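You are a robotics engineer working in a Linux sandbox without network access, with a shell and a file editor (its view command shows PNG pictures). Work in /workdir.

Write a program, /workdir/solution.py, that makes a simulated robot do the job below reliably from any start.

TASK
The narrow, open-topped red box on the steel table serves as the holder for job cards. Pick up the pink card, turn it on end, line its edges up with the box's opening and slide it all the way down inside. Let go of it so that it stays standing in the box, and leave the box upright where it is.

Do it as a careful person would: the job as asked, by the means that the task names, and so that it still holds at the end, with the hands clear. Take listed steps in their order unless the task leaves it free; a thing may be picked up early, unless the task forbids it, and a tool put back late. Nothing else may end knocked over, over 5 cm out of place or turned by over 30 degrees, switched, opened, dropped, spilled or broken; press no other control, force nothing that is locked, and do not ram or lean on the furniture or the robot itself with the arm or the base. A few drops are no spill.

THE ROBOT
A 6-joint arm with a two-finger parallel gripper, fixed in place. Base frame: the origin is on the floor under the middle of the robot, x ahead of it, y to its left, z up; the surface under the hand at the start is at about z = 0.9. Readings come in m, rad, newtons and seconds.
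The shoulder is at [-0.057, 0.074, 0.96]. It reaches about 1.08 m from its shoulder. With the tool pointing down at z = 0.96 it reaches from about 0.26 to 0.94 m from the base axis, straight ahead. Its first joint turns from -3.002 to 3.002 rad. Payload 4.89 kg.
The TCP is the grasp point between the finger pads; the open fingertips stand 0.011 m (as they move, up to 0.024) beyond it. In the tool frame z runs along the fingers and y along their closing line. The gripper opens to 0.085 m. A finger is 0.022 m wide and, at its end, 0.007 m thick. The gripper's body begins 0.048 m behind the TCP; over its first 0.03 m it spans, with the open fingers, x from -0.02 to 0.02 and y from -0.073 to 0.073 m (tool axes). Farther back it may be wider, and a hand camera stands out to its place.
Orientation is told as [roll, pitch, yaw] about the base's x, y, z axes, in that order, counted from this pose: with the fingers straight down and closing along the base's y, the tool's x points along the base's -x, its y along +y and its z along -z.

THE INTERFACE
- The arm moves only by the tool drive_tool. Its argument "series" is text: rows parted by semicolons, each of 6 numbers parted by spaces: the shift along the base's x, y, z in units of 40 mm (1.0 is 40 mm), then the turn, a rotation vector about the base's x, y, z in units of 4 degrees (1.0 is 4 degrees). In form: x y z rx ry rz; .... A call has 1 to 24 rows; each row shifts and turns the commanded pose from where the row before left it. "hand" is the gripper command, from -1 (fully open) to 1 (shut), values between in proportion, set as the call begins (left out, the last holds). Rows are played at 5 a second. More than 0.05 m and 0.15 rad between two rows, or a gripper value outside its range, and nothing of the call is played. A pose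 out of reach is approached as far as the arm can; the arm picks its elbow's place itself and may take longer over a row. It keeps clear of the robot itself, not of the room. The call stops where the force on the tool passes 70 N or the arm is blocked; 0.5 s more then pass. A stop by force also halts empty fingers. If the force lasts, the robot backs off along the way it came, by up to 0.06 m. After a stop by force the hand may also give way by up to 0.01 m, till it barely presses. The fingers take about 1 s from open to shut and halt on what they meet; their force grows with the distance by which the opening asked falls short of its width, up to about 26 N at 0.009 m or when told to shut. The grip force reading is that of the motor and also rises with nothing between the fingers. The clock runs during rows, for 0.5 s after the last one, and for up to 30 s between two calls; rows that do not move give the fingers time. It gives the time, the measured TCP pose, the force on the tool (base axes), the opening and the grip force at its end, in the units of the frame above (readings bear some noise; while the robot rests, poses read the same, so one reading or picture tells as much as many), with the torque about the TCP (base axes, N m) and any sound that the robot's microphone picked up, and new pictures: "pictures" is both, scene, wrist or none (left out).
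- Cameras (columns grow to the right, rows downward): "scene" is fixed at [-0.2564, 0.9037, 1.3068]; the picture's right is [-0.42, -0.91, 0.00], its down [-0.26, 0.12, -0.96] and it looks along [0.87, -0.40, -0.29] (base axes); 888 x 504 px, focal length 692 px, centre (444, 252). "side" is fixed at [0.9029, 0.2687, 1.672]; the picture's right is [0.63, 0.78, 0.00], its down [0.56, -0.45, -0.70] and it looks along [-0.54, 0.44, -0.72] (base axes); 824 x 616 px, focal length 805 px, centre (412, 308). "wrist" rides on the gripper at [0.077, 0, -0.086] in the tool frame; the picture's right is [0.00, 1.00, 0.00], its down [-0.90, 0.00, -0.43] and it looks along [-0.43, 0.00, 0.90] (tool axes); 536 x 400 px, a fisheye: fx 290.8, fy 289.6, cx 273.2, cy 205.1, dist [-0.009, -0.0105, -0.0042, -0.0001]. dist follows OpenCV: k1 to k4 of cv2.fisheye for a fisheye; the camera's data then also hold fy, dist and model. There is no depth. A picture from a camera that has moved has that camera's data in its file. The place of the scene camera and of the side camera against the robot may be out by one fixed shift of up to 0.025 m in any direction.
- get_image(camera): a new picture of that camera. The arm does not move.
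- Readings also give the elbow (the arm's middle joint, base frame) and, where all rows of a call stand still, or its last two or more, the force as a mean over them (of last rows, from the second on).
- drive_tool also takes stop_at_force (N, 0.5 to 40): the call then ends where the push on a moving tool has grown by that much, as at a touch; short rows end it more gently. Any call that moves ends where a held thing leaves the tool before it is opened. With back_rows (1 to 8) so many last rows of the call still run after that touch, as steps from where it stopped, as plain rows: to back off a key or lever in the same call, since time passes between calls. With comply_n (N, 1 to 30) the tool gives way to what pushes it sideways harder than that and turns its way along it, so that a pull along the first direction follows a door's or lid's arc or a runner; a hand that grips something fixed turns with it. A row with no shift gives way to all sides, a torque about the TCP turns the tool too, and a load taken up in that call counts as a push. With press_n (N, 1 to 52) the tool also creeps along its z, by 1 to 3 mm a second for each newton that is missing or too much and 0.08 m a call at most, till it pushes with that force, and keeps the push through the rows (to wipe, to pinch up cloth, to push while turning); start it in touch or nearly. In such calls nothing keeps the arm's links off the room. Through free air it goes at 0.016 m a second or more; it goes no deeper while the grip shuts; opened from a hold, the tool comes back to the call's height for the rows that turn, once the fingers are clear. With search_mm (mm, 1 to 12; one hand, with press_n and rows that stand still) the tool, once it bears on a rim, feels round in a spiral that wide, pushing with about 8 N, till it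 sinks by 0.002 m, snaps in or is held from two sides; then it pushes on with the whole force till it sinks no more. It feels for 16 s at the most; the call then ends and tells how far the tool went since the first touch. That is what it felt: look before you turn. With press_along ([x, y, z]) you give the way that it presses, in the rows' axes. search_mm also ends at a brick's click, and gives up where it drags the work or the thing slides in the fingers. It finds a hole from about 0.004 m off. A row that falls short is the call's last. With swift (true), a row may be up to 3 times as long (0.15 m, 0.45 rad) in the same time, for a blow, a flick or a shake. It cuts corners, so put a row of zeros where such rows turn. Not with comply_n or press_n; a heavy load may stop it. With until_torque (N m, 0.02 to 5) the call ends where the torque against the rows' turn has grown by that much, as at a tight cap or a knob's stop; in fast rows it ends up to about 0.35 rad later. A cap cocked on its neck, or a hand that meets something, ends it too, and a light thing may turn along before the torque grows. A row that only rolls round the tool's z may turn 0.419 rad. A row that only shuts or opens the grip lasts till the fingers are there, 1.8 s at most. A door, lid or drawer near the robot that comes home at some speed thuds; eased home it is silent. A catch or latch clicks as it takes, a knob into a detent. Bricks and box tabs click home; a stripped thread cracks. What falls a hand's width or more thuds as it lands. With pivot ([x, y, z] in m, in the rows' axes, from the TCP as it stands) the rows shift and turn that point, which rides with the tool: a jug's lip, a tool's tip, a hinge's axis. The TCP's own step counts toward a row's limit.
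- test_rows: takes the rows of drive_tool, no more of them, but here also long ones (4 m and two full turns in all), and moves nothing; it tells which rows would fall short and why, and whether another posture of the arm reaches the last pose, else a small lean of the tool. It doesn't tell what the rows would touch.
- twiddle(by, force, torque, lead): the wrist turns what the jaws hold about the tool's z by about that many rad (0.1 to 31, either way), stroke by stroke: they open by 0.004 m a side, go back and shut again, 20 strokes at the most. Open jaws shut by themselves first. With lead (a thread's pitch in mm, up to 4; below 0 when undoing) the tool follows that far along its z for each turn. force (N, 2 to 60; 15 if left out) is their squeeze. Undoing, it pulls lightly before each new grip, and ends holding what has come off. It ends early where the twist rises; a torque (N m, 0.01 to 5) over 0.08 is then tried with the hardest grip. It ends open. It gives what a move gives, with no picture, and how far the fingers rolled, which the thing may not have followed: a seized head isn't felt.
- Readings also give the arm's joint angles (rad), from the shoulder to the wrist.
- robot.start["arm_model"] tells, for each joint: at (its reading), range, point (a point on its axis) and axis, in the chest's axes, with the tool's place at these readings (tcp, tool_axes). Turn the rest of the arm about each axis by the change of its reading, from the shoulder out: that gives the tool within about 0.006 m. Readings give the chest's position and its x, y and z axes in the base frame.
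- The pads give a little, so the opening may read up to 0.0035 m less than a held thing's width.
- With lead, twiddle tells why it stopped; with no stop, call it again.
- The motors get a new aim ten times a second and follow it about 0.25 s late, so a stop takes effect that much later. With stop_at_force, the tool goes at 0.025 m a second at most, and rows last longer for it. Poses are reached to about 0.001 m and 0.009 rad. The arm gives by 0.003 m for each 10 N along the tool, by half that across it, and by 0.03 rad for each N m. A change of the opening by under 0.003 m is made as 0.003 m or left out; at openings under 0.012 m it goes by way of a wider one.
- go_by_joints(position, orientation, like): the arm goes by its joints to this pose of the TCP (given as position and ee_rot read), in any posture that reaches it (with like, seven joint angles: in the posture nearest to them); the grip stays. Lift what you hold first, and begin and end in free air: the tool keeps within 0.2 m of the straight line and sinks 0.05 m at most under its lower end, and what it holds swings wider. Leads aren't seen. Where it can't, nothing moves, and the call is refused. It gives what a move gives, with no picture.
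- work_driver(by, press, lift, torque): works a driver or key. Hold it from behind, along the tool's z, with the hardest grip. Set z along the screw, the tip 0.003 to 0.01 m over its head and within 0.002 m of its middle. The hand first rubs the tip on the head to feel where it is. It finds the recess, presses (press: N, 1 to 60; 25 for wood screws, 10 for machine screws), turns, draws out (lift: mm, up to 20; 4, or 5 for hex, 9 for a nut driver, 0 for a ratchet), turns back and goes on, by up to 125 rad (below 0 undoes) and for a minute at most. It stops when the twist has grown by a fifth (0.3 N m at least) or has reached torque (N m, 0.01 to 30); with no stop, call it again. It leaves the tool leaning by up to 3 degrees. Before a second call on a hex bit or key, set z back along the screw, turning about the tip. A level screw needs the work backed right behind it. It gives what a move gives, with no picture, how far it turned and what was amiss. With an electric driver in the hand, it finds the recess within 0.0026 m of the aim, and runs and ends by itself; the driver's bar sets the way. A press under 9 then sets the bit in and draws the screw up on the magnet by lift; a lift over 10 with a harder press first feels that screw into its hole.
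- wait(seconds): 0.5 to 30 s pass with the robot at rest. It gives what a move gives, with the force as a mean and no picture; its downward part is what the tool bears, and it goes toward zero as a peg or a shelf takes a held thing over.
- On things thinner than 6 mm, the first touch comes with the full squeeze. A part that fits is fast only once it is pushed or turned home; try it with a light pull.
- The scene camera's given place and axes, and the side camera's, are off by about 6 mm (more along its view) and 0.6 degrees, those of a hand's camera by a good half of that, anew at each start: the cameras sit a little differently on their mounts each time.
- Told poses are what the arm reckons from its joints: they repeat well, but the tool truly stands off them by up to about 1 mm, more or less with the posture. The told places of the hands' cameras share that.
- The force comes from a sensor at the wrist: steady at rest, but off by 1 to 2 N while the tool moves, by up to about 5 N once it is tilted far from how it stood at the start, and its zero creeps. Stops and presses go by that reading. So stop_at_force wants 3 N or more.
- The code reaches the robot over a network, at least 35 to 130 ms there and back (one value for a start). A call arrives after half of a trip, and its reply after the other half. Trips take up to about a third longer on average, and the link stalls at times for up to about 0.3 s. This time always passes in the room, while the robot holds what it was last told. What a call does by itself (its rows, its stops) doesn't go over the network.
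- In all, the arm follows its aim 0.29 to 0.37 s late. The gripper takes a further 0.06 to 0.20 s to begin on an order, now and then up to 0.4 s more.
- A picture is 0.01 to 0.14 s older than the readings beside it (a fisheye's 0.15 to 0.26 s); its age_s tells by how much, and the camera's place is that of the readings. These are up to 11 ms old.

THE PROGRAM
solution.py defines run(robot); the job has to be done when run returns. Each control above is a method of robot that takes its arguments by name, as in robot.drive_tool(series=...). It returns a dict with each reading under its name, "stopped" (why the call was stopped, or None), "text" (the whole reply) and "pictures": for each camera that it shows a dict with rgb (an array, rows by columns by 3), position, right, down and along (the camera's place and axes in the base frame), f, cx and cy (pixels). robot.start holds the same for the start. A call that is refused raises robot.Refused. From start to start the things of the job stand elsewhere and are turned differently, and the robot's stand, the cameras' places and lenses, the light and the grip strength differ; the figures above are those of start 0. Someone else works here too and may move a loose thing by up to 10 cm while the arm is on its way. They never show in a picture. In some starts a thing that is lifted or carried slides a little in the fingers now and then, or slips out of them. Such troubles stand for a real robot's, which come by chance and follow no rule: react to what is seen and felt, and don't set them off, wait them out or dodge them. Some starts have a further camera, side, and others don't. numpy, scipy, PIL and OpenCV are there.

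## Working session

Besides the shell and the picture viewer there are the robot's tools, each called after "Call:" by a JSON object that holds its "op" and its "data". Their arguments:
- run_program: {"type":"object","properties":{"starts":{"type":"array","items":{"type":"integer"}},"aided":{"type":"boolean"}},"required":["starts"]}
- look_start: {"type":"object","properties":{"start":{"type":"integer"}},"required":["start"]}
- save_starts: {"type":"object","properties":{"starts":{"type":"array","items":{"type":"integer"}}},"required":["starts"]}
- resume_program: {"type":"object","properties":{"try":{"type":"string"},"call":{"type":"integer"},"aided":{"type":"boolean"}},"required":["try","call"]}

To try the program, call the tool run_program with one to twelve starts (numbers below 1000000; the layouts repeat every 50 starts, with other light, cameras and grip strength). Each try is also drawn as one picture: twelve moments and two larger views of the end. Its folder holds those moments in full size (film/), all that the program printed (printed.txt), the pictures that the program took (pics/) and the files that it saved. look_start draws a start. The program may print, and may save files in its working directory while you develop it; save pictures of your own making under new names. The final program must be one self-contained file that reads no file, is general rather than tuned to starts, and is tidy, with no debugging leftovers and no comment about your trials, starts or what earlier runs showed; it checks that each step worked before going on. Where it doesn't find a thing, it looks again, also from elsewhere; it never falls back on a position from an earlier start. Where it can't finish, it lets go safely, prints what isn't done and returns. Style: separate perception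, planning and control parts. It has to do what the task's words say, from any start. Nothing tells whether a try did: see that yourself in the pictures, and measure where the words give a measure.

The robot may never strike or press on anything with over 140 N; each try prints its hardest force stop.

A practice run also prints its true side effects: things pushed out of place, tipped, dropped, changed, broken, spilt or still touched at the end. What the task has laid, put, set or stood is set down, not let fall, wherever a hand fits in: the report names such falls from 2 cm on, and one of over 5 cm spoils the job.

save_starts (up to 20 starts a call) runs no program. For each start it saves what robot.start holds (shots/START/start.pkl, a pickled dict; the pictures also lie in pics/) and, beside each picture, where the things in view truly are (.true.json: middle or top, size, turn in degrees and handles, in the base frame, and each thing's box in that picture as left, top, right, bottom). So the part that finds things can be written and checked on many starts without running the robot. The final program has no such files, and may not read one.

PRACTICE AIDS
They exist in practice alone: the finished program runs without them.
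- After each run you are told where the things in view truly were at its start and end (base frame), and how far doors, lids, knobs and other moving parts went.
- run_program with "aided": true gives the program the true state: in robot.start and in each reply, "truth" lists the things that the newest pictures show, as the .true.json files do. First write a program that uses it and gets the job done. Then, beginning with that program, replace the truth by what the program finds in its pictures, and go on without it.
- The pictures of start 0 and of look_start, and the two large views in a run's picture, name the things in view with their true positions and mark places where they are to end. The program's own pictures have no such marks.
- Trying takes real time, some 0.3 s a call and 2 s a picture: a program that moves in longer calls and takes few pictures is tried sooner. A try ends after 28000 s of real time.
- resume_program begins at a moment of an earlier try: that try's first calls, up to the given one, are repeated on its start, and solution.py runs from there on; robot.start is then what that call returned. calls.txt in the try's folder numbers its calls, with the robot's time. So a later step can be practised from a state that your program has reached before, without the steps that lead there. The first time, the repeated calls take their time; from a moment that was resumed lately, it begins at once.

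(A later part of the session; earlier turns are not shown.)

Call:
{"op": "run_program", "data": {"starts": [400,404,408,412,416,420,424,428,432,436,441,445]}}

```text
start 400: the program ran to its end; ended at 158 s after 98 calls; force stops 0; side effects: none; picture: runs/057_start400/film.png
truly, at the start (base frame, m): job card middle [0.431, 0.558, 0.901], turned 107.0 degrees; tea box top [0.676, 0.827, 0.903], turned 62.0 degrees
truly, at the end (base frame, m): job card middle [0.656, 0.841, 0.966], turned -28.0 degrees; tea box top [0.676, 0.827, 0.903], turned 62.0 degrees; tea box middle [0.676, 0.827, 0.939], turned 62.0 degrees; type plate middle [0.728, 0.38, 0.902], turned 0.0 degrees; fixture test button middle [0.995, 0.75, 1.02], slid to -0.0 (shut 0.0, open 0.005); fixture power switch middle [0.995, 0.6, 1.024], turned to 0.0 degrees (shut 0.0, open 90.0)
truly, parts that move: fixture test button slides from 0 (shut) to 5 (open) mm: -0 at the start, -0 to -0 on the way, -0 at the end; fixture power switch turns from 0 (shut) to 90 (open) degrees: 0 at the start, 0 to 0 on the way, 0 at the end
Done: the card stands in the box, leaning by about 6 degrees.

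start 404: the program ran to its end; ended at 261 s after 161 calls; force stops 0; side effects: none; picture: runs/057_start404/film.png
truly, at the start (base frame, m): job card middle [0.479, 0.494, 0.901], turned -166.0 degrees; tea box top [0.706, 0.519, 0.903], turned -10.0 degrees; steel setting plate middle [0.517, -0.009, 0.909], turned -4.0 degrees; vernier caliper middle [0.603, -0.028, 0.92], turned 29.0 degrees; caliper slide middle [0.501, -0.075, 0.923], slid to 0.0 (shut 0.0, open 0.14); type plate middle [0.6, 0.394, 0.902], turned 0.0 degrees
truly, at the end (base frame, m): job card middle [0.702, 0.496, 0.966], turned 80.0 degrees; tea box top [0.706, 0.519, 0.903], turned -10.0 degrees; tea box middle [0.706, 0.519, 0.939], turned -10.0 degrees; type plate middle [0.6, 0.394, 0.902], turned 0.0 degrees; fixture power switch middle [0.995, 0.65, 1.024], turned to 0.0 degrees (shut 0.0, open 90.0)
truly, parts that move: caliper slide slides from 0 (shut) to 140 (open) mm: 0 at the start, 0 to 0 on the way, 0 at the end; arbor press lever turns from 0 (shut) to 85 (open) degrees: -0 at the start, -0 to -0 on the way, -0 at the end; fixture power switch turns from 0 (shut) to 90 (open) degrees: 0 at the start, 0 to 0 on the way, 0 at the end; arbor press ram slides from 0 (shut) to 42 (open) mm: -0 at the start, -0 to -0 on the way, -0 at the end; fixture test button slides from 0 (shut) to 5 (open) mm: -0 at the start, -0 to -0 on the way, -0 at the end
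Setback: a move was stopped (stopped in row 17: the held thing left the tool; the commanded pose is now the measured one).
Done: the card stands in the box, leaning by about 13 degrees.

start 408: the program ran to its end; ended at 205 s after 126 calls; force stops 0; side effects: none; picture: runs/057_start408/film.png
truly, at the start (base frame, m): job card middle [0.342, 0.367, 0.901], turned 120.0 degrees; tea box top [0.619, 0.521, 0.903], turned -165.0 degrees; steel setting plate middle [0.567, -0.068, 0.909], turned -4.0 degrees; vernier caliper middle [0.653, -0.087, 0.92], turned 29.0 degrees; caliper slide middle [0.551, -0.134, 0.923], slid to 0.0 (shut 0.0, open 0.14); type plate middle [0.65, 0.335, 0.902], turned 0.0 degrees
truly, at the end (base frame, m): job card middle [0.617, 0.546, 0.966], turned 105.0 degrees; tea box top [0.619, 0.521, 0.903], turned -165.0 degrees; tea box middle [0.619, 0.521, 0.939], turned -165.0 degrees; type plate middle [0.65, 0.335, 0.902], turned 0.0 degrees
truly, parts that move: caliper slide slides from 0 (shut) to 140 (open) mm: 0 at the start, 0 to 0 on the way, 0 at the end; arbor press lever turns from 0 (shut) to 85 (open) degrees: -0 at the start, -0 to -0 on the way, -0 at the end
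Done: the card stands in the box, leaning by about 13 degrees.

start 412: the program ran to its end; ended at 158 s after 93 calls; force stops 0; side effects: none; picture: runs/057_start412/film.png
truly, at the start (base frame, m): job card middle [0.422, 0.256, 0.901], turned -12.0 degrees; tea box top [0.569, 0.711, 0.903], turned 51.0 degrees; steel setting plate middle [0.596, 0.027, 0.909], turned -4.0 degrees; type plate middle [0.679, 0.43, 0.902], turned 0.0 degrees; vernier caliper middle [0.682, 0.008, 0.92], turned 29.0 degrees; caliper slide middle [0.58, -0.039, 0.923], slid to 0.0 (shut 0.0, open 0.14)
truly, at the end (base frame, m): job card middle [0.55, 0.728, 0.966], turned -39.0 degrees; tea box top [0.569, 0.711, 0.903], turned 51.0 degrees; tea box middle [0.569, 0.711, 0.939], turned 51.0 degrees; type plate middle [0.679, 0.43, 0.902], turned 0.0 degrees
truly, parts that move: caliper slide slides from 0 (shut) to 140 (open) mm: 0 at the start, 0 to 0 on the way, 0 at the end; fixture power switch turns from 0 (shut) to 90 (open) degrees: 0 at the start, 0 to 0 on the way, 0 at the end
Done: the card stands in the box, leaning by about 7 degrees.

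start 416: the program ran to its end; ended at 141 s after 89 calls; force stops 0; side effects: none; picture: runs/057_start416/film.png
truly, at the start (base frame, m): job card middle [0.353, 0.543, 0.901], turned 0.0 degrees; tea box top [0.625, 0.709, 0.903], turned 92.0 degrees; type plate middle [0.531, 0.43, 0.902], turned 0.0 degrees
truly, at the end (base frame, m): job card middle [0.6, 0.718, 0.966], turned 2.0 degrees; tea box top [0.625, 0.709, 0.903], turned 92.0 degrees; tea box middle [0.625, 0.709, 0.939], turned 92.0 degrees; type plate middle [0.531, 0.43, 0.902], turned 0.0 degrees; fixture test button middle [0.995, 0.8, 1.02], slid to -0.0 (shut 0.0, open 0.005)
truly, parts that move: fixture power switch turns from 0 (shut) to 90 (open) degrees: 0 at the start, 0 to 0 on the way, 0 at the end; fixture test button slides from 0 (shut) to 5 (open) mm: -0 at the start, -0 to -0 on the way, -0 at the end; arbor press lever turns from 0 (shut) to 85 (open) degrees: -0 at the start, -0 to -0 on the way, -0 at the end
Done: the card stands in the box, leaning by about 9 degrees.

start 420: the program ran to its end; ended at 166 s after 104 calls; force stops 0; side effects: none; picture: runs/057_start420/film.png
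truly, at the start (base frame, m): job card middle [0.515, 0.64, 0.901], turned 123.0 degrees; tea box top [0.768, 0.613, 0.903], turned -42.0 degrees
truly, at the end (base frame, m): job card middle [0.752, 0.595, 0.965], turned -132.0 degrees; tea box top [0.768, 0.613, 0.903], turned -42.0 degrees; type plate middle [0.788, 0.43, 0.902], turned 0.0 degrees; tea box middle [0.768, 0.613, 0.939], turned -42.0 degrees; fixture power switch middle [0.995, 0.65, 1.024], turned to 0.0 degrees (shut 0.0, open 90.0); arbor press lever middle [1.046, 0.422, 1.265], turned to -0.0 degrees (shut 0.0, open 85.0); arbor press ram middle [1.11, 0.37, 1.128], slid to -0.0 (shut 0.0, open 0.042); fixture test button middle [0.995, 0.8, 1.02], slid to -0.0 (shut 0.0, open 0.005); front toggle clamp middle [1.122, 0.702, 0.979], turned to -0.0 degrees (shut 0.0, open 80.0)
truly, parts that move: fixture power switch turns from 0 (shut) to 90 (open) degrees: 0 at the start, 0 to 0 on the way, 0 at the end; arbor press lever turns from 0 (shut) to 85 (open) degrees: -0 at the start, -0 to -0 on the way, -0 at the end; fixture test button slides from 0 (shut) to 5 (open) mm: -0 at the start, -0 to -0 on the way, -0 at the end; front toggle clamp turns from 0 (shut) to 80 (open) degrees: -0 at the start, -0 to -0 on the way, -0 at the end; arbor press ram slides from 0 (shut) to 42 (open) mm: -0 at the start, -0 to -0 on the way, -0 at the end
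Done: the card stands in the box, leaning by about 13 degrees.

start 424: the program ran to its end; ended at 173 s after 94 calls; force stops 0; side effects: none; picture: runs/057_start424/film.png
truly, at the start (base frame, m): job card middle [0.433, -0.293, 0.901], turned -66.0 degrees; tea box top [0.843, 0.158, 0.903], turned -160.0 degrees
truly, at the end (base frame, m): job card middle [0.838, 0.182, 0.966], turned -70.0 degrees; tea box top [0.843, 0.158, 0.903], turned -160.0 degrees; tea box middle [0.843, 0.158, 0.939], turned -160.0 degrees; fixture test button middle [1.145, 0.05, 1.02], slid to -0.0 (shut 0.0, open 0.005)
truly, parts that move: caliper slide slides from 0 (shut) to 140 (open) mm: 0 at the start, 0 to 0 on the way, 0 at the end; fixture test button slides from 0 (shut) to 5 (open) mm: -0 at the start, -0 to -0 on the way, -0 at the end; fixture power switch turns from 0 (shut) to 90 (open) degrees: 0 at the start, 0 to 0 on the way, 0 at the end
Done: the card stands in the box, leaning by about 12 degrees.

start 428: the program ran to its end; ended at 1248 s after 674 calls; force stops 0; side effects: none; picture: runs/057_start428/film.png
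truly, at the start (base frame, m): job card middle [0.522, -0.076, 0.901], turned -26.0 degrees; tea box top [0.843, 0.175, 0.903], turned 15.0 degrees; tea box middle [0.843, 0.175, 0.939], turned 15.0 degrees
truly, at the end (base frame, m): job card middle [0.837, 0.199, 0.966], turned 105.0 degrees; tea box top [0.843, 0.175, 0.903], turned 15.0 degrees; tea box middle [0.843, 0.175, 0.939], turned 15.0 degrees; fixture test button middle [1.195, 0.1, 1.02], slid to -0.0 (shut 0.0, open 0.005)
truly, parts that move: fixture test button slides from 0 (shut) to 5 (open) mm: -0 at the start, -0 to -0 on the way, -0 at the end; fixture power switch turns from 0 (shut) to 90 (open) degrees: 0 at the start, 0 to 0 on the way, 0 at the end; side toggle clamp turns from 0 (shut) to 80 (open) degrees: -0 at the start, -0 to -0 on the way, -0 at the end; front toggle clamp turns from 0 (shut) to 80 (open) degrees: -0 at the start, -0 to -0 on the way, -0 at the end
Setback: a move was stopped (stopped in row 21: the held thing left the tool; the commanded pose is now the measured one).
Setback: the card slipped out of the fingers.
Setback: a move was stopped (stopped in row 24: the held thing left the tool; the commanded pose is now the measured one).
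Setback: a move was stopped (stopped in row 6: the held thing left the tool; the commanded pose is now the measured one).
Setback: a move was stopped (stopped in row 23: the held thing left the tool; the commanded pose is now the measured one).
Setback: a move was stopped (stopped in row 13: the held thing left the tool; the commanded pose is now the measured one).
Setback: a move was stopped (stopped in row 6: the held thing left the tool; the commanded pose is now the measured one).
Done: the card stands in the box, leaning by about 10 degrees.

start 432: the program ran to its end; ended at 142 s after 89 calls; force stops 0; side effects: none; picture: runs/057_start432/film.png
truly, at the start (base frame, m): job card middle [0.381, 0.48, 0.901], turned 131.0 degrees; tea box top [0.594, 0.712, 0.903], turned -116.0 degrees; tea box middle [0.594, 0.712, 0.939], turned -116.0 degrees
truly, at the end (base frame, m): job card middle [0.582, 0.741, 0.966], turned 155.0 degrees; tea box top [0.594, 0.712, 0.903], turned -116.0 degrees; tea box middle [0.594, 0.712, 0.939], turned -116.0 degrees; type plate middle [0.718, 0.43, 0.902], turned 0.0 degrees
truly, parts that move: fixture power switch turns from 0 (shut) to 90 (open) degrees: 0 at the start, 0 to 0 on the way, 0 at the end
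Done: the card stands in the box, leaning by about 13 degrees.

start 436: the program ran to its end; ended at 142 s after 86 calls; force stops 0; side effects: none; picture: runs/057_start436/film.png
truly, at the start (base frame, m): job card middle [0.299, 0.413, 0.901], turned -12.0 degrees; tea box top [0.334, 0.667, 0.903], turned 52.0 degrees
truly, at the end (base frame, m): job card middle [0.315, 0.683, 0.966], turned -38.0 degrees; tea box top [0.334, 0.667, 0.903], turned 52.0 degrees; tea box middle [0.334, 0.667, 0.939], turned 52.0 degrees; type plate middle [0.6, 0.532, 0.902], turned 0.0 degrees; steel setting plate middle [0.517, 0.13, 0.909], turned -4.0 degrees
truly, parts that move: caliper slide slides from 0 (shut) to 140 (open) mm: 0 at the start, 0 to 0 on the way, 0 at the end
Done: the card stands in the box, leaning by about 9 degrees.

start 441: the program ran to its end; ended at 192 s after 114 calls; force stops 0; side effects: none; picture: runs/057_start441/film.png
truly, at the start (base frame, m): job card middle [0.378, -0.343, 0.901], turned 29.0 degrees; tea box top [0.785, -0.301, 0.903], turned -5.0 degrees; tea box middle [0.785, -0.301, 0.939], turned -5.0 degrees
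truly, at the end (base frame, m): job card middle [0.787, -0.276, 0.966], turned -95.0 degrees; tea box top [0.785, -0.301, 0.903], turned -5.0 degrees; tea box middle [0.785, -0.301, 0.939], turned -5.0 degrees
truly, parts that move: fixture test button slides from 0 (shut) to 5 (open) mm: -0 at the start, -0 to -0 on the way, -0 at the end; fixture power switch turns from 0 (shut) to 90 (open) degrees: 0 at the start, 0 to 0 on the way, 0 at the end
Done: the card stands in the box, leaning by about 11 degrees.

start 445: the program ran to its end; ended at 195 s after 118 calls; force stops 0; side effects: none; picture: runs/057_start445/film.png
truly, at the start (base frame, m): job card middle [0.503, 0.344, 0.901], turned 73.0 degrees; tea box top [0.592, 0.49, 0.903], turned -135.0 degrees; steel setting plate middle [0.567, -0.139, 0.909], turned -4.0 degrees; vernier caliper middle [0.653, -0.158, 0.92], turned 29.0 degrees; caliper slide middle [0.551, -0.205, 0.923], slid to 0.0 (shut 0.0, open 0.14); type plate middle [0.65, 0.264, 0.902], turned 0.0 degrees
truly, at the end (base frame, m): job card middle [0.575, 0.507, 0.966], turned -45.0 degrees; tea box top [0.592, 0.49, 0.903], turned -135.0 degrees; type plate middle [0.65, 0.264, 0.902], turned 0.0 degrees; tea box middle [0.592, 0.49, 0.939], turned -135.0 degrees
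truly, parts that move: caliper slide slides from 0 (shut) to 140 (open) mm: 0 at the start, 0 to 0 on the way, 0 at the end
Done: the card stands in the box, leaning by about 11 degrees.
```

View /workdir/runs/057_start428/film.png

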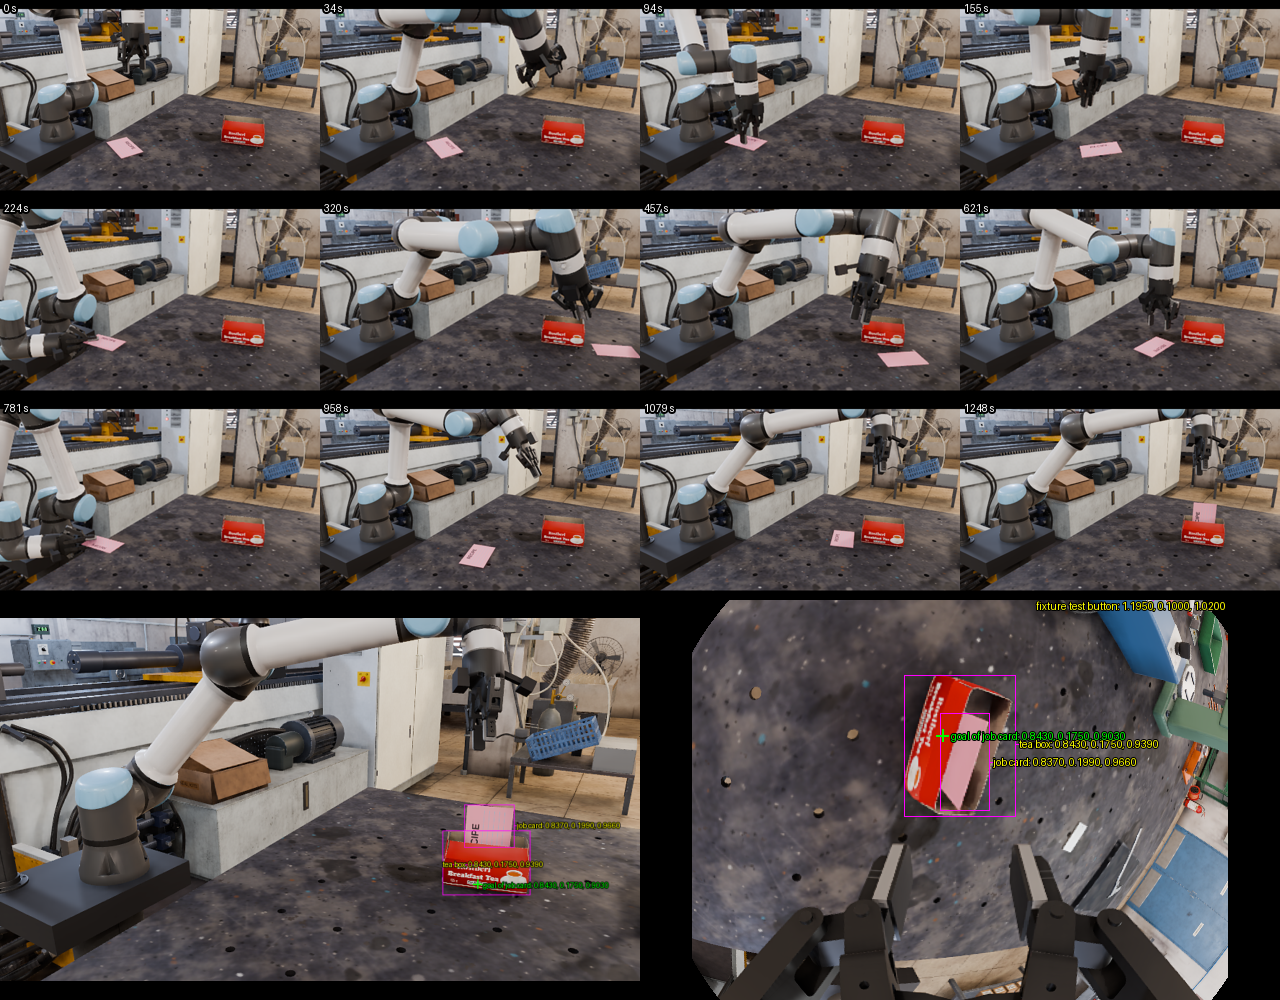

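Call:
{"op": "run_program", "data": {"starts": [401,405,409,413,417,421,425,429,433,437,442,446]}}

```text
start 401: the program ran to its end; ended at 635 s after 405 calls; force stops 0; side effects: none; picture: runs/058_start401/film.png
truly, at the start (base frame, m): job card middle [0.299, 0.314, 0.901], turned -72.0 degrees; tea box top [0.53, 0.412, 0.903], turned 86.0 degrees; steel setting plate middle [0.517, -0.166, 0.909], turned -4.0 degrees; type plate middle [0.6, 0.237, 0.902], turned 0.0 degrees; vernier caliper middle [0.603, -0.185, 0.92], turned 29.0 degrees; caliper slide middle [0.501, -0.232, 0.923], slid to 0.0 (shut 0.0, open 0.14); tea box middle [0.53, 0.412, 0.939], turned 86.0 degrees
truly, at the end (base frame, m): job card middle [0.505, 0.406, 0.966], turned 175.0 degrees; tea box top [0.53, 0.412, 0.903], turned 86.0 degrees; tea box middle [0.53, 0.412, 0.939], turned 86.0 degrees; type plate middle [0.6, 0.237, 0.902], turned 0.0 degrees
truly, parts that move: caliper slide slides from 0 (shut) to 140 (open) mm: 0 at the start, 0 to 0 on the way, 0 at the end
Setback: a move was stopped (stopped in row 11: the held thing left the tool; the commanded pose is now the measured one).
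Setback: a move was stopped (stopped in row 12: the held thing left the tool; the commanded pose is now the measured one).
Setback: a move was stopped (stopped in row 24: the held thing left the tool; the commanded pose is now the measured one).
Setback: a move was stopped (stopped in row 17: the held thing left the tool; the commanded pose is now the measured one).
Done: the card stands in the box, leaning by about 10 degrees.

start 405: the program ran to its end; ended at 157 s after 99 calls; force stops 0; side effects: none; picture: runs/058_start405/film.png
truly, at the start (base frame, m): job card middle [0.493, 0.241, 0.901], turned 144.0 degrees; tea box top [0.342, 0.514, 0.903], turned 8.0 degrees; tea box middle [0.342, 0.514, 0.939], turned 8.0 degrees
truly, at the end (base frame, m): job card middle [0.339, 0.538, 0.966], turned 98.0 degrees; tea box top [0.342, 0.514, 0.903], turned 8.0 degrees; tea box middle [0.342, 0.514, 0.939], turned 8.0 degrees; type plate middle [0.6, 0.346, 0.902], turned 0.0 degrees
truly, parts that move: caliper slide slides from 0 (shut) to 140 (open) mm: 0 at the start, 0 to 0 on the way, 0 at the end
Done: the card stands in the box, leaning by about 8 degrees.

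start 409: the program ran to its end; ended at 169 s after 109 calls; force stops 0; side effects: none; picture: runs/058_start409/film.png
truly, at the start (base frame, m): job card middle [0.393, 0.548, 0.901], turned -17.0 degrees
truly, at the end (base frame, m): job card middle [0.381, 0.776, 0.966], turned 4.0 degrees; tea box top [0.405, 0.78, 0.903], turned 94.0 degrees; tea box middle [0.405, 0.78, 0.939], turned 94.0 degrees; type plate middle [0.65, 0.519, 0.902], turned 0.0 degrees
truly, parts that move: caliper slide slides from 0 (shut) to 140 (open) mm: 0 at the start, 0 to 0 on the way, 0 at the end
Done: the card stands in the box, leaning by about 9 degrees.

start 413: the program ran to its end; ended at 156 s after 97 calls; force stops 0; side effects: none; picture: runs/058_start413/film.png
truly, at the start (base frame, m): job card middle [0.422, 0.444, 0.901], turned -153.0 degrees; tea box top [0.583, 0.724, 0.903], turned 55.0 degrees; type plate middle [0.6, 0.363, 0.902], turned 0.0 degrees
truly, at the end (base frame, m): job card middle [0.564, 0.739, 0.966], turned 145.0 degrees; tea box top [0.583, 0.724, 0.903], turned 55.0 degrees; tea box middle [0.583, 0.724, 0.939], turned 55.0 degrees; type plate middle [0.6, 0.363, 0.902], turned 0.0 degrees
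truly, parts that move: fixture power switch turns from 0 (shut) to 90 (open) degrees: 0 at the start, 0 to 0 on the way, 0 at the end; fixture test button slides from 0 (shut) to 5 (open) mm: -0 at the start, -0 to -0 on the way, -0 at the end
Done: the card stands in the box, leaning by about 10 degrees.

start 417: the program ran to its end; ended at 147 s after 98 calls; force stops 0; side effects: none; picture: runs/058_start417/film.png
truly, at the start (base frame, m): job card middle [0.435, 0.255, 0.901], turned 13.0 degrees; tea box middle [0.38, 0.598, 0.939], turned -29.0 degrees
truly, at the end (base frame, m): job card middle [0.367, 0.578, 0.966], turned 61.0 degrees; tea box middle [0.38, 0.598, 0.939], turned -29.0 degrees; type plate middle [0.6, 0.347, 0.902], turned 0.0 degrees
truly, parts that move: caliper slide slides from 0 (shut) to 140 (open) mm: 0 at the start, 0 to 0 on the way, 0 at the end
Done: the card stands in the box, leaning by about 8 degrees.

start 421: the program ran to its end; ended at 149 s after 93 calls; force stops 0; side effects: none; picture: runs/058_start421/film.png
truly, at the start (base frame, m): job card middle [0.444, 0.564, 0.901], turned -120.0 degrees; tea box top [0.465, 0.788, 0.903], turned 56.0 degrees; steel setting plate middle [0.567, 0.188, 0.909], turned -4.0 degrees; caliper slide middle [0.551, 0.122, 0.923], slid to 0.0 (shut 0.0, open 0.14); vernier caliper middle [0.653, 0.169, 0.92], turned 29.0 degrees
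truly, at the end (base frame, m): job card middle [0.445, 0.803, 0.966], turned 146.0 degrees; tea box top [0.465, 0.788, 0.903], turned 56.0 degrees; tea box middle [0.465, 0.788, 0.939], turned 56.0 degrees; type plate middle [0.65, 0.591, 0.902], turned 0.0 degrees
truly, parts that move: caliper slide slides from 0 (shut) to 140 (open) mm: 0 at the start, 0 to 0 on the way, 0 at the end
Done: the card stands in the box, leaning by about 9 degrees.

start 425: the program ran to its end; ended at 150 s after 90 calls; force stops 0; side effects: none; picture: runs/058_start425/film.png
truly, at the start (base frame, m): job card middle [0.405, 0.37, 0.901], turned -128.0 degrees; tea box top [0.415, 0.686, 0.903], turned -159.0 degrees; tea box middle [0.415, 0.686, 0.939], turned -159.0 degrees
truly, at the end (base frame, m): job card middle [0.406, 0.709, 0.966], turned 110.0 degrees; tea box top [0.415, 0.686, 0.903], turned -159.0 degrees; tea box middle [0.415, 0.686, 0.939], turned -159.0 degrees
truly, parts that move: caliper slide slides from 0 (shut) to 140 (open) mm: 0 at the start, 0 to 0 on the way, 0 at the end
Done: the card stands in the box, leaning by about 10 degrees.

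start 429: the program ran to its end; ended at 474 s after 305 calls; force stops 0; side effects: none; picture: runs/058_start429/film.png
truly, at the start (base frame, m): job card middle [0.46, 0.439, 0.901], turned -178.0 degrees; tea box top [0.372, 0.631, 0.903], turned 139.0 degrees; tea box middle [0.372, 0.631, 0.939], turned 139.0 degrees
truly, at the end (base frame, m): job card middle [0.357, 0.611, 0.966], turned 49.0 degrees; tea box top [0.372, 0.631, 0.903], turned 139.0 degrees; tea box middle [0.372, 0.631, 0.939], turned 139.0 degrees; type plate middle [0.6, 0.42, 0.902], turned 0.0 degrees
truly, parts that move: caliper slide slides from 0 (shut) to 140 (open) mm: 0 at the start, 0 to 0 on the way, 0 at the end
Setback: a move was stopped (stopped in row 20: the held thing left the tool; the commanded pose is now the measured one).
Setback: a move was stopped (stopped in row 11: the held thing left the tool; the commanded pose is now the measured one).
Setback: a move was stopped (stopped in row 24: the held thing left the tool; the commanded pose is now the measured one).
Done: the card stands in the box, leaning by about 9 degrees.

start 433: the program ran to its end; ended at 284 s after 180 calls; force stops 0; side effects: none; picture: runs/058_start433/film.png
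truly, at the start (base frame, m): job card middle [0.316, 0.372, 0.901], turned -28.0 degrees; tea box top [0.646, 0.662, 0.903], turned 159.0 degrees; type plate middle [0.6, 0.307, 0.902], turned 0.0 degrees
truly, at the end (base frame, m): job card middle [0.643, 0.637, 0.966], turned 69.0 degrees; tea box top [0.646, 0.662, 0.903], turned 159.0 degrees; tea box middle [0.646, 0.662, 0.939], turned 159.0 degrees
truly, parts that move: fixture power switch turns from 0 (shut) to 90 (open) degrees: 0 at the start, 0 to 0 on the way, 0 at the end; fixture test button slides from 0 (shut) to 5 (open) mm: -0 at the start, -0 to -0 on the way, -0 at the end; arbor press lever turns from 0 (shut) to 85 (open) degrees: -0 at the start, -0 to -0 on the way, -0 at the end; bench bender lever turns from 0 (shut) to 92 (open) degrees: 0 at the start, 0 to 0 on the way, 0 at the end; arbor press ram slides from 0 (shut) to 42 (open) mm: -0 at the start, -0 to -0 on the way, -0 at the end
Setback: a move was stopped (stopped in row 24: the held thing left the tool; the commanded pose is now the measured one).
Setback: the card isn't where it was.
Done: the card stands in the box, leaning by about 6 degrees.

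start 437: the program ran to its end; ended at 140 s after 90 calls; force stops 0; side effects: none; picture: runs/058_start437/film.png
truly, at the start (base frame, m): job card middle [0.412, 0.689, 0.901], turned 86.0 degrees; tea box top [0.567, 0.93, 0.903], turned -79.0 degrees
truly, at the end (base frame, m): job card middle [0.544, 0.926, 0.965], turned -169.0 degrees; tea box top [0.567, 0.93, 0.903], turned -79.0 degrees; tea box middle [0.567, 0.93, 0.939], turned -79.0 degrees; type plate middle [0.65, 0.557, 0.902], turned 0.0 degrees
truly, parts that move: fixture test button slides from 0 (shut) to 5 (open) mm: -0 at the start, -0 to -0 on the way, -0 at the end
Done: the card stands in the box, leaning by about 11 degrees.

start 442: the program ran to its end; ended at 266 s after 160 calls; force stops 0; side effects: none; picture: runs/058_start442/film.png
truly, at the start (base frame, m): job card middle [0.435, 0.478, 0.901], turned 138.0 degrees
truly, at the end (base frame, m): job card middle [0.79, 0.736, 0.966], turned 93.0 degrees; tea box top [0.79, 0.76, 0.903], turned -177.0 degrees; tea box middle [0.79, 0.76, 0.939], turned -177.0 degrees; type plate middle [0.721, 0.48, 0.902], turned 0.0 degrees; fixture power switch middle [0.995, 0.7, 1.024], turned to 0.0 degrees (shut 0.0, open 90.0); fixture test button middle [0.995, 0.85, 1.02], slid to -0.0 (shut 0.0, open 0.005); arbor press lever middle [1.046, 0.472, 1.265], turned to -0.0 degrees (shut 0.0, open 85.0); arbor press ram middle [1.11, 0.42, 1.128], slid to -0.0 (shut 0.0, open 0.042); front toggle clamp middle [1.122, 0.752, 0.979], turned to -0.0 degrees (shut 0.0, open 80.0)
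truly, parts that move: fixture power switch turns from 0 (shut) to 90 (open) degrees: 0 at the start, 0 to 0 on the way, 0 at the end; fixture test button slides from 0 (shut) to 5 (open) mm: -0 at the start, -0 to -0 on the way, -0 at the end; arbor press lever turns from 0 (shut) to 85 (open) degrees: -0 at the start, -0 to -0 on the way, -0 at the end; arbor press ram slides from 0 (shut) to 42 (open) mm: -0 at the start, -0 to -0 on the way, -0 at the end; front toggle clamp turns from 0 (shut) to 80 (open) degrees: -0 at the start, -0 to -0 on the way, -0 at the end; side toggle clamp turns from 0 (shut) to 80 (open) degrees: -0 at the start, -0 to -0 on the way, -0 at the end
Setback: a move was stopped (stopped in row 24: the held thing left the tool; the commanded pose is now the measured one).
Done: the card stands in the box, leaning by about 12 degrees.

start 446: the program ran to its end; ended at 151 s after 92 calls; force stops 0; side effects: none; picture: runs/058_start446/film.png
truly, at the start (base frame, m): job card middle [0.425, 0.252, 0.901], turned 108.0 degrees; type plate middle [0.6, 0.272, 0.902], turned 0.0 degrees; tea box middle [0.596, 0.394, 0.939], turned 73.0 degrees
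truly, at the end (base frame, m): job card middle [0.573, 0.399, 0.966], turned 163.0 degrees; type plate middle [0.6, 0.272, 0.902], turned 0.0 degrees; tea box middle [0.596, 0.394, 0.939], turned 73.0 degrees; steel setting plate middle [0.517, -0.13, 0.909], turned -4.0 degrees
truly, parts that move: caliper slide slides from 0 (shut) to 140 (open) mm: 0 at the start, 0 to 0 on the way, 0 at the end
Done: the card stands in the box, leaning by about 12 degrees.
```

Call:
{"op": "run_program", "data": {"starts": [402,406,410,414,418,422,426,430,434,438,443,447]}}

```text
start 402: the program ran to its end; ended at 151 s after 95 calls; force stops 0; side effects: none; picture: runs/059_start402/film.png
truly, at the start (base frame, m): job card middle [0.417, 0.57, 0.901], turned -99.0 degrees; tea box top [0.541, 0.905, 0.903], turned 20.0 degrees; steel setting plate middle [0.448, 0.077, 0.909], turned -4.0 degrees; vernier caliper middle [0.534, 0.058, 0.92], turned 29.0 degrees; caliper slide middle [0.432, 0.011, 0.923], slid to 0.0 (shut 0.0, open 0.14); type plate middle [0.53, 0.48, 0.902], turned 0.0 degrees
truly, at the end (base frame, m): job card middle [0.55, 0.882, 0.966], turned -70.0 degrees; tea box top [0.541, 0.905, 0.903], turned 20.0 degrees; tea box middle [0.541, 0.905, 0.939], turned 20.0 degrees; type plate middle [0.53, 0.48, 0.902], turned 0.0 degrees
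truly, parts that move: caliper slide slides from 0 (shut) to 140 (open) mm: 0 at the start, 0 to 0 on the way, 0 at the end; fixture power switch turns from 0 (shut) to 90 (open) degrees: 0 at the start, 0 to 0 on the way, 0 at the end; fixture test button slides from 0 (shut) to 5 (open) mm: -0 at the start, -0 to -0 on the way, -0 at the end
Done: the card stands in the box, leaning by about 10 degrees.

start 406: the program ran to its end; ended at 227 s after 138 calls; force stops 0; side effects: none; picture: runs/059_start406/film.png
truly, at the start (base frame, m): job card middle [0.669, 0.093, 0.901], turned 125.0 degrees; tea box top [0.58, 0.614, 0.903], turned -167.0 degrees; type plate middle [0.7, 0.223, 0.902], turned 0.0 degrees
truly, at the end (base frame, m): job card middle [0.588, 0.641, 0.966], turned 103.0 degrees; tea box top [0.58, 0.614, 0.903], turned -167.0 degrees; tea box middle [0.58, 0.614, 0.939], turned -167.0 degrees
truly, parts that move: caliper slide slides from 0 (shut) to 140 (open) mm: 0 at the start, 0 to 0 on the way, 0 at the end
Done: the card stands in the box, leaning by about 13 degrees.

start 410: the program ran to its end; ended at 163 s after 103 calls; force stops 0; side effects: none; picture: runs/059_start410/film.png
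truly, at the start (base frame, m): job card middle [0.598, -0.216, 0.901], turned 118.0 degrees; tea box top [0.786, 0.29, 0.903], turned 119.0 degrees
truly, at the end (base frame, m): job card middle [0.766, 0.276, 0.966], turned -150.0 degrees; tea box top [0.786, 0.29, 0.903], turned 119.0 degrees; tea box middle [0.786, 0.29, 0.939], turned 119.0 degrees; fixture test button middle [1.095, 0.2, 1.02], slid to -0.0 (shut 0.0, open 0.005); fixture power switch middle [1.095, 0.05, 1.024], turned to 0.0 degrees (shut 0.0, open 90.0); type plate middle [0.849, -0.17, 0.902], turned 0.0 degrees
truly, parts that move: caliper slide slides from 0 (shut) to 140 (open) mm: 0 at the start, 0 to 0 on the way, 0 at the end; fixture test button slides from 0 (shut) to 5 (open) mm: -0 at the start, -0 to -0 on the way, -0 at the end; fixture power switch turns from 0 (shut) to 90 (open) degrees: 0 at the start, 0 to 0 on the way, 0 at the end
Done: the card stands in the box, leaning by about 11 degrees.

start 414: the program ran to its end; ended at 148 s after 92 calls; force stops 0; side effects: none; picture: runs/059_start414/film.png
truly, at the start (base frame, m): job card middle [0.317, 0.512, 0.901], turned -72.0 degrees; tea box top [0.403, 0.734, 0.903], turned -90.0 degrees; type plate middle [0.6, 0.37, 0.902], turned 0.0 degrees; tea box middle [0.403, 0.734, 0.939], turned -90.0 degrees
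truly, at the end (base frame, m): job card middle [0.379, 0.735, 0.966], turned 0.0 degrees; tea box top [0.403, 0.734, 0.903], turned -90.0 degrees; tea box middle [0.403, 0.734, 0.939], turned -90.0 degrees; type plate middle [0.6, 0.37, 0.902], turned 0.0 degrees
Done: the card stands in the box, leaning by about 12 degrees.

start 418: the program ran to its end; ended at 146 s after 94 calls; force stops 0; side effects: none; picture: runs/059_start418/film.png
truly, at the start (base frame, m): job card middle [0.388, 0.443, 0.901], turned 115.0 degrees; tea box top [0.635, 0.878, 0.903], turned -91.0 degrees; type plate middle [0.797, 0.48, 0.902], turned 0.0 degrees; steel setting plate middle [0.715, 0.077, 0.909], turned -4.0 degrees
truly, at the end (base frame, m): job card middle [0.612, 0.888, 0.966], turned -179.0 degrees; tea box top [0.635, 0.878, 0.903], turned -91.0 degrees; tea box middle [0.635, 0.878, 0.939], turned -91.0 degrees
truly, parts that move: fixture power switch turns from 0 (shut) to 90 (open) degrees: 0 at the start, 0 to 0 on the way, 0 at the end; fixture test button slides from 0 (shut) to 5 (open) mm: -0 at the start, -0 to -0 on the way, -0 at the end
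Done: the card stands in the box, leaning by about 10 degrees.

start 422: the program ran to its end; ended at 155 s after 98 calls; force stops 0; side effects: none; picture: runs/059_start422/film.png
truly, at the start (base frame, m): job card middle [0.46, 0.305, 0.901], turned 149.0 degrees; type plate middle [0.6, 0.252, 0.902], turned 0.0 degrees; tea box middle [0.695, 0.35, 0.939], turned -45.0 degrees; steel setting plate middle [0.517, -0.151, 0.909], turned -4.0 degrees; vernier caliper middle [0.603, -0.17, 0.92], turned 29.0 degrees; caliper slide middle [0.501, -0.217, 0.923], slid to 0.0 (shut 0.0, open 0.14)
truly, at the end (base frame, m): job card middle [0.677, 0.334, 0.965], turned -135.0 degrees; tea box top [0.695, 0.35, 0.903], turned -45.0 degrees; tea box middle [0.695, 0.35, 0.939], turned -45.0 degrees; type plate middle [0.6, 0.252, 0.902], turned 0.0 degrees
truly, parts that move: caliper slide slides from 0 (shut) to 140 (open) mm: 0 at the start, 0 to 0 on the way, 0 at the end; arbor press lever turns from 0 (shut) to 85 (open) degrees: -0 at the start, -0 to -0 on the way, -0 at the end; arbor press ram slides from 0 (shut) to 42 (open) mm: -0 at the start, -0 to -0 on the way, -0 at the end; fixture power switch turns from 0 (shut) to 90 (open) degrees: 0 at the start, 0 to 0 on the way, 0 at the end
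Done: the card stands in the box, leaning by about 11 degrees.

start 426: the program ran to its end; ended at 265 s after 171 calls; force stops 0; side effects: none; picture: runs/059_start426/film.png
truly, at the start (base frame, m): job card middle [0.365, 0.627, 0.901], turned 73.0 degrees; tea box top [0.651, 0.63, 0.903], turned -141.0 degrees
truly, at the end (base frame, m): job card middle [0.636, 0.649, 0.966], turned -51.0 degrees; tea box top [0.651, 0.63, 0.903], turned -141.0 degrees; tea box middle [0.651, 0.63, 0.939], turned -141.0 degrees; type plate middle [0.679, 0.48, 0.902], turned 0.0 degrees
truly, parts that move: fixture power switch turns from 0 (shut) to 90 (open) degrees: 0 at the start, 0 to 0 on the way, 0 at the end; arbor press lever turns from 0 (shut) to 85 (open) degrees: -0 at the start, -0 to -0 on the way, -0 at the end; caliper slide slides from 0 (shut) to 140 (open) mm: 0 at the start, 0 to 0 on the way, 0 at the end
Setback: a move was stopped (stopped in row 12: the held thing left the tool; the commanded pose is now the measured one).
Done: the card stands in the box, leaning by about 10 degrees.

start 430: the program ran to its end; ended at 199 s after 138 calls; force stops 0; side effects: none; picture: runs/059_start430/film.png
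truly, at the start (base frame, m): job card middle [0.45, 0.573, 0.901], turned -42.0 degrees; tea box top [0.589, 0.735, 0.903], turned -47.0 degrees; steel setting plate middle [0.517, 0.151, 0.909], turned -4.0 degrees; vernier caliper middle [0.603, 0.132, 0.92], turned 29.0 degrees; caliper slide middle [0.501, 0.085, 0.923], slid to 0.0 (shut 0.0, open 0.14); type plate middle [0.6, 0.554, 0.902], turned 0.0 degrees
truly, at the end (base frame, m): job card middle [0.572, 0.718, 0.966], turned 43.0 degrees; tea box top [0.589, 0.735, 0.903], turned -47.0 degrees; type plate middle [0.6, 0.554, 0.902], turned 0.0 degrees; tea box middle [0.589, 0.735, 0.939], turned -47.0 degrees; fixture power switch middle [0.995, 0.6, 1.024], turned to 0.0 degrees (shut 0.0, open 90.0); fixture test button middle [0.995, 0.75, 1.02], slid to -0.0 (shut 0.0, open 0.005)
truly, parts that move: caliper slide slides from 0 (shut) to 140 (open) mm: 0 at the start, 0 to 0 on the way, 0 at the end; fixture power switch turns from 0 (shut) to 90 (open) degrees: 0 at the start, 0 to 0 on the way, 0 at the end; fixture test button slides from 0 (shut) to 5 (open) mm: -0 at the start, -0 to -0 on the way, -0 at the end
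Done: the card stands in the box, leaning by about 11 degrees.

start 434: the program ran to its end; ended at 168 s after 109 calls; force stops 0; side effects: none; picture: runs/059_start434/film.png
truly, at the start (base frame, m): job card middle [0.382, 0.244, 0.901], turned 152.0 degrees; tea box top [0.558, 0.743, 0.903], turned -87.0 degrees; type plate middle [0.531, 0.38, 0.902], turned 0.0 degrees
truly, at the end (base frame, m): job card middle [0.534, 0.745, 0.966], turned -177.0 degrees; tea box top [0.558, 0.743, 0.903], turned -87.0 degrees; tea box middle [0.558, 0.743, 0.939], turned -87.0 degrees; type plate middle [0.531, 0.38, 0.902], turned 0.0 degrees
truly, parts that move: caliper slide slides from 0 (shut) to 140 (open) mm: 0 at the start, 0 to 0 on the way, 0 at the end; fixture power switch turns from 0 (shut) to 90 (open) degrees: 0 at the start, 0 to 0 on the way, 0 at the end; fixture test button slides from 0 (shut) to 5 (open) mm: -0 at the start, -0 to -0 on the way, -0 at the end
Done: the card stands in the box, leaning by about 12 degrees.

start 438: the program ran to its end; ended at 170 s after 112 calls; force stops 0; side effects: none; picture: runs/059_start438/film.png
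truly, at the start (base frame, m): job card middle [0.51, 0.388, 0.901], turned 92.0 degrees; tea box top [0.35, 0.418, 0.903], turned 144.0 degrees; tea box middle [0.35, 0.418, 0.939], turned 144.0 degrees; type plate middle [0.65, 0.27, 0.902], turned 0.0 degrees
truly, at the end (base frame, m): job card middle [0.334, 0.4, 0.966], turned -126.0 degrees; tea box top [0.35, 0.418, 0.903], turned 144.0 degrees; tea box middle [0.35, 0.418, 0.939], turned 144.0 degrees; type plate middle [0.65, 0.27, 0.902], turned 0.0 degrees; steel setting plate middle [0.567, -0.133, 0.909], turned -4.0 degrees
Done: the card stands in the box, leaning by about 10 degrees.

start 443: the program ran to its end; ended at 198 s after 131 calls; force stops 0; side effects: none; picture: runs/059_start443/film.png
truly, at the start (base frame, m): job card middle [0.369, 0.815, 0.901], turned 138.0 degrees; tea box top [0.552, 0.865, 0.903], turned -13.0 degrees; steel setting plate middle [0.517, 0.178, 0.909], turned -4.0 degrees; caliper slide middle [0.501, 0.112, 0.923], slid to 0.0 (shut 0.0, open 0.14); vernier caliper middle [0.603, 0.159, 0.92], turned 29.0 degrees; type plate middle [0.6, 0.58, 0.902], turned 0.0 degrees
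truly, at the end (base frame, m): job card middle [0.533, 0.846, 0.965], turned -103.0 degrees; tea box top [0.552, 0.865, 0.903], turned -13.0 degrees; tea box middle [0.552, 0.865, 0.939], turned -13.0 degrees; type plate middle [0.6, 0.58, 0.902], turned 0.0 degrees
truly, parts that move: caliper slide slides from 0 (shut) to 140 (open) mm: 0 at the start, 0 to 0 on the way, 0 at the end; fixture power switch turns from 0 (shut) to 90 (open) degrees: 0 at the start, 0 to 0 on the way, 0 at the end; fixture test button slides from 0 (shut) to 5 (open) mm: -0 at the start, -0 to -0 on the way, -0 at the end
Done: the card stands in the box, leaning by about 17 degrees.

start 447: the program ran to its end; ended at 144 s after 90 calls; force stops 0; side effects: none; picture: runs/059_start447/film.png
truly, at the start (base frame, m): job card middle [0.288, 0.52, 0.901], turned -24.0 degrees
truly, at the end (base frame, m): job card middle [0.552, 0.679, 0.966], turned -96.0 degrees; tea box top [0.546, 0.656, 0.903], turned 173.0 degrees; tea box middle [0.546, 0.656, 0.939], turned 173.0 degrees; type plate middle [0.6, 0.437, 0.902], turned 0.0 degrees
truly, parts that move: fixture power switch turns from 0 (shut) to 90 (open) degrees: 0 at the start, 0 to 0 on the way, 0 at the end
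Done: the card stands in the box, leaning by about 12 degrees.
```

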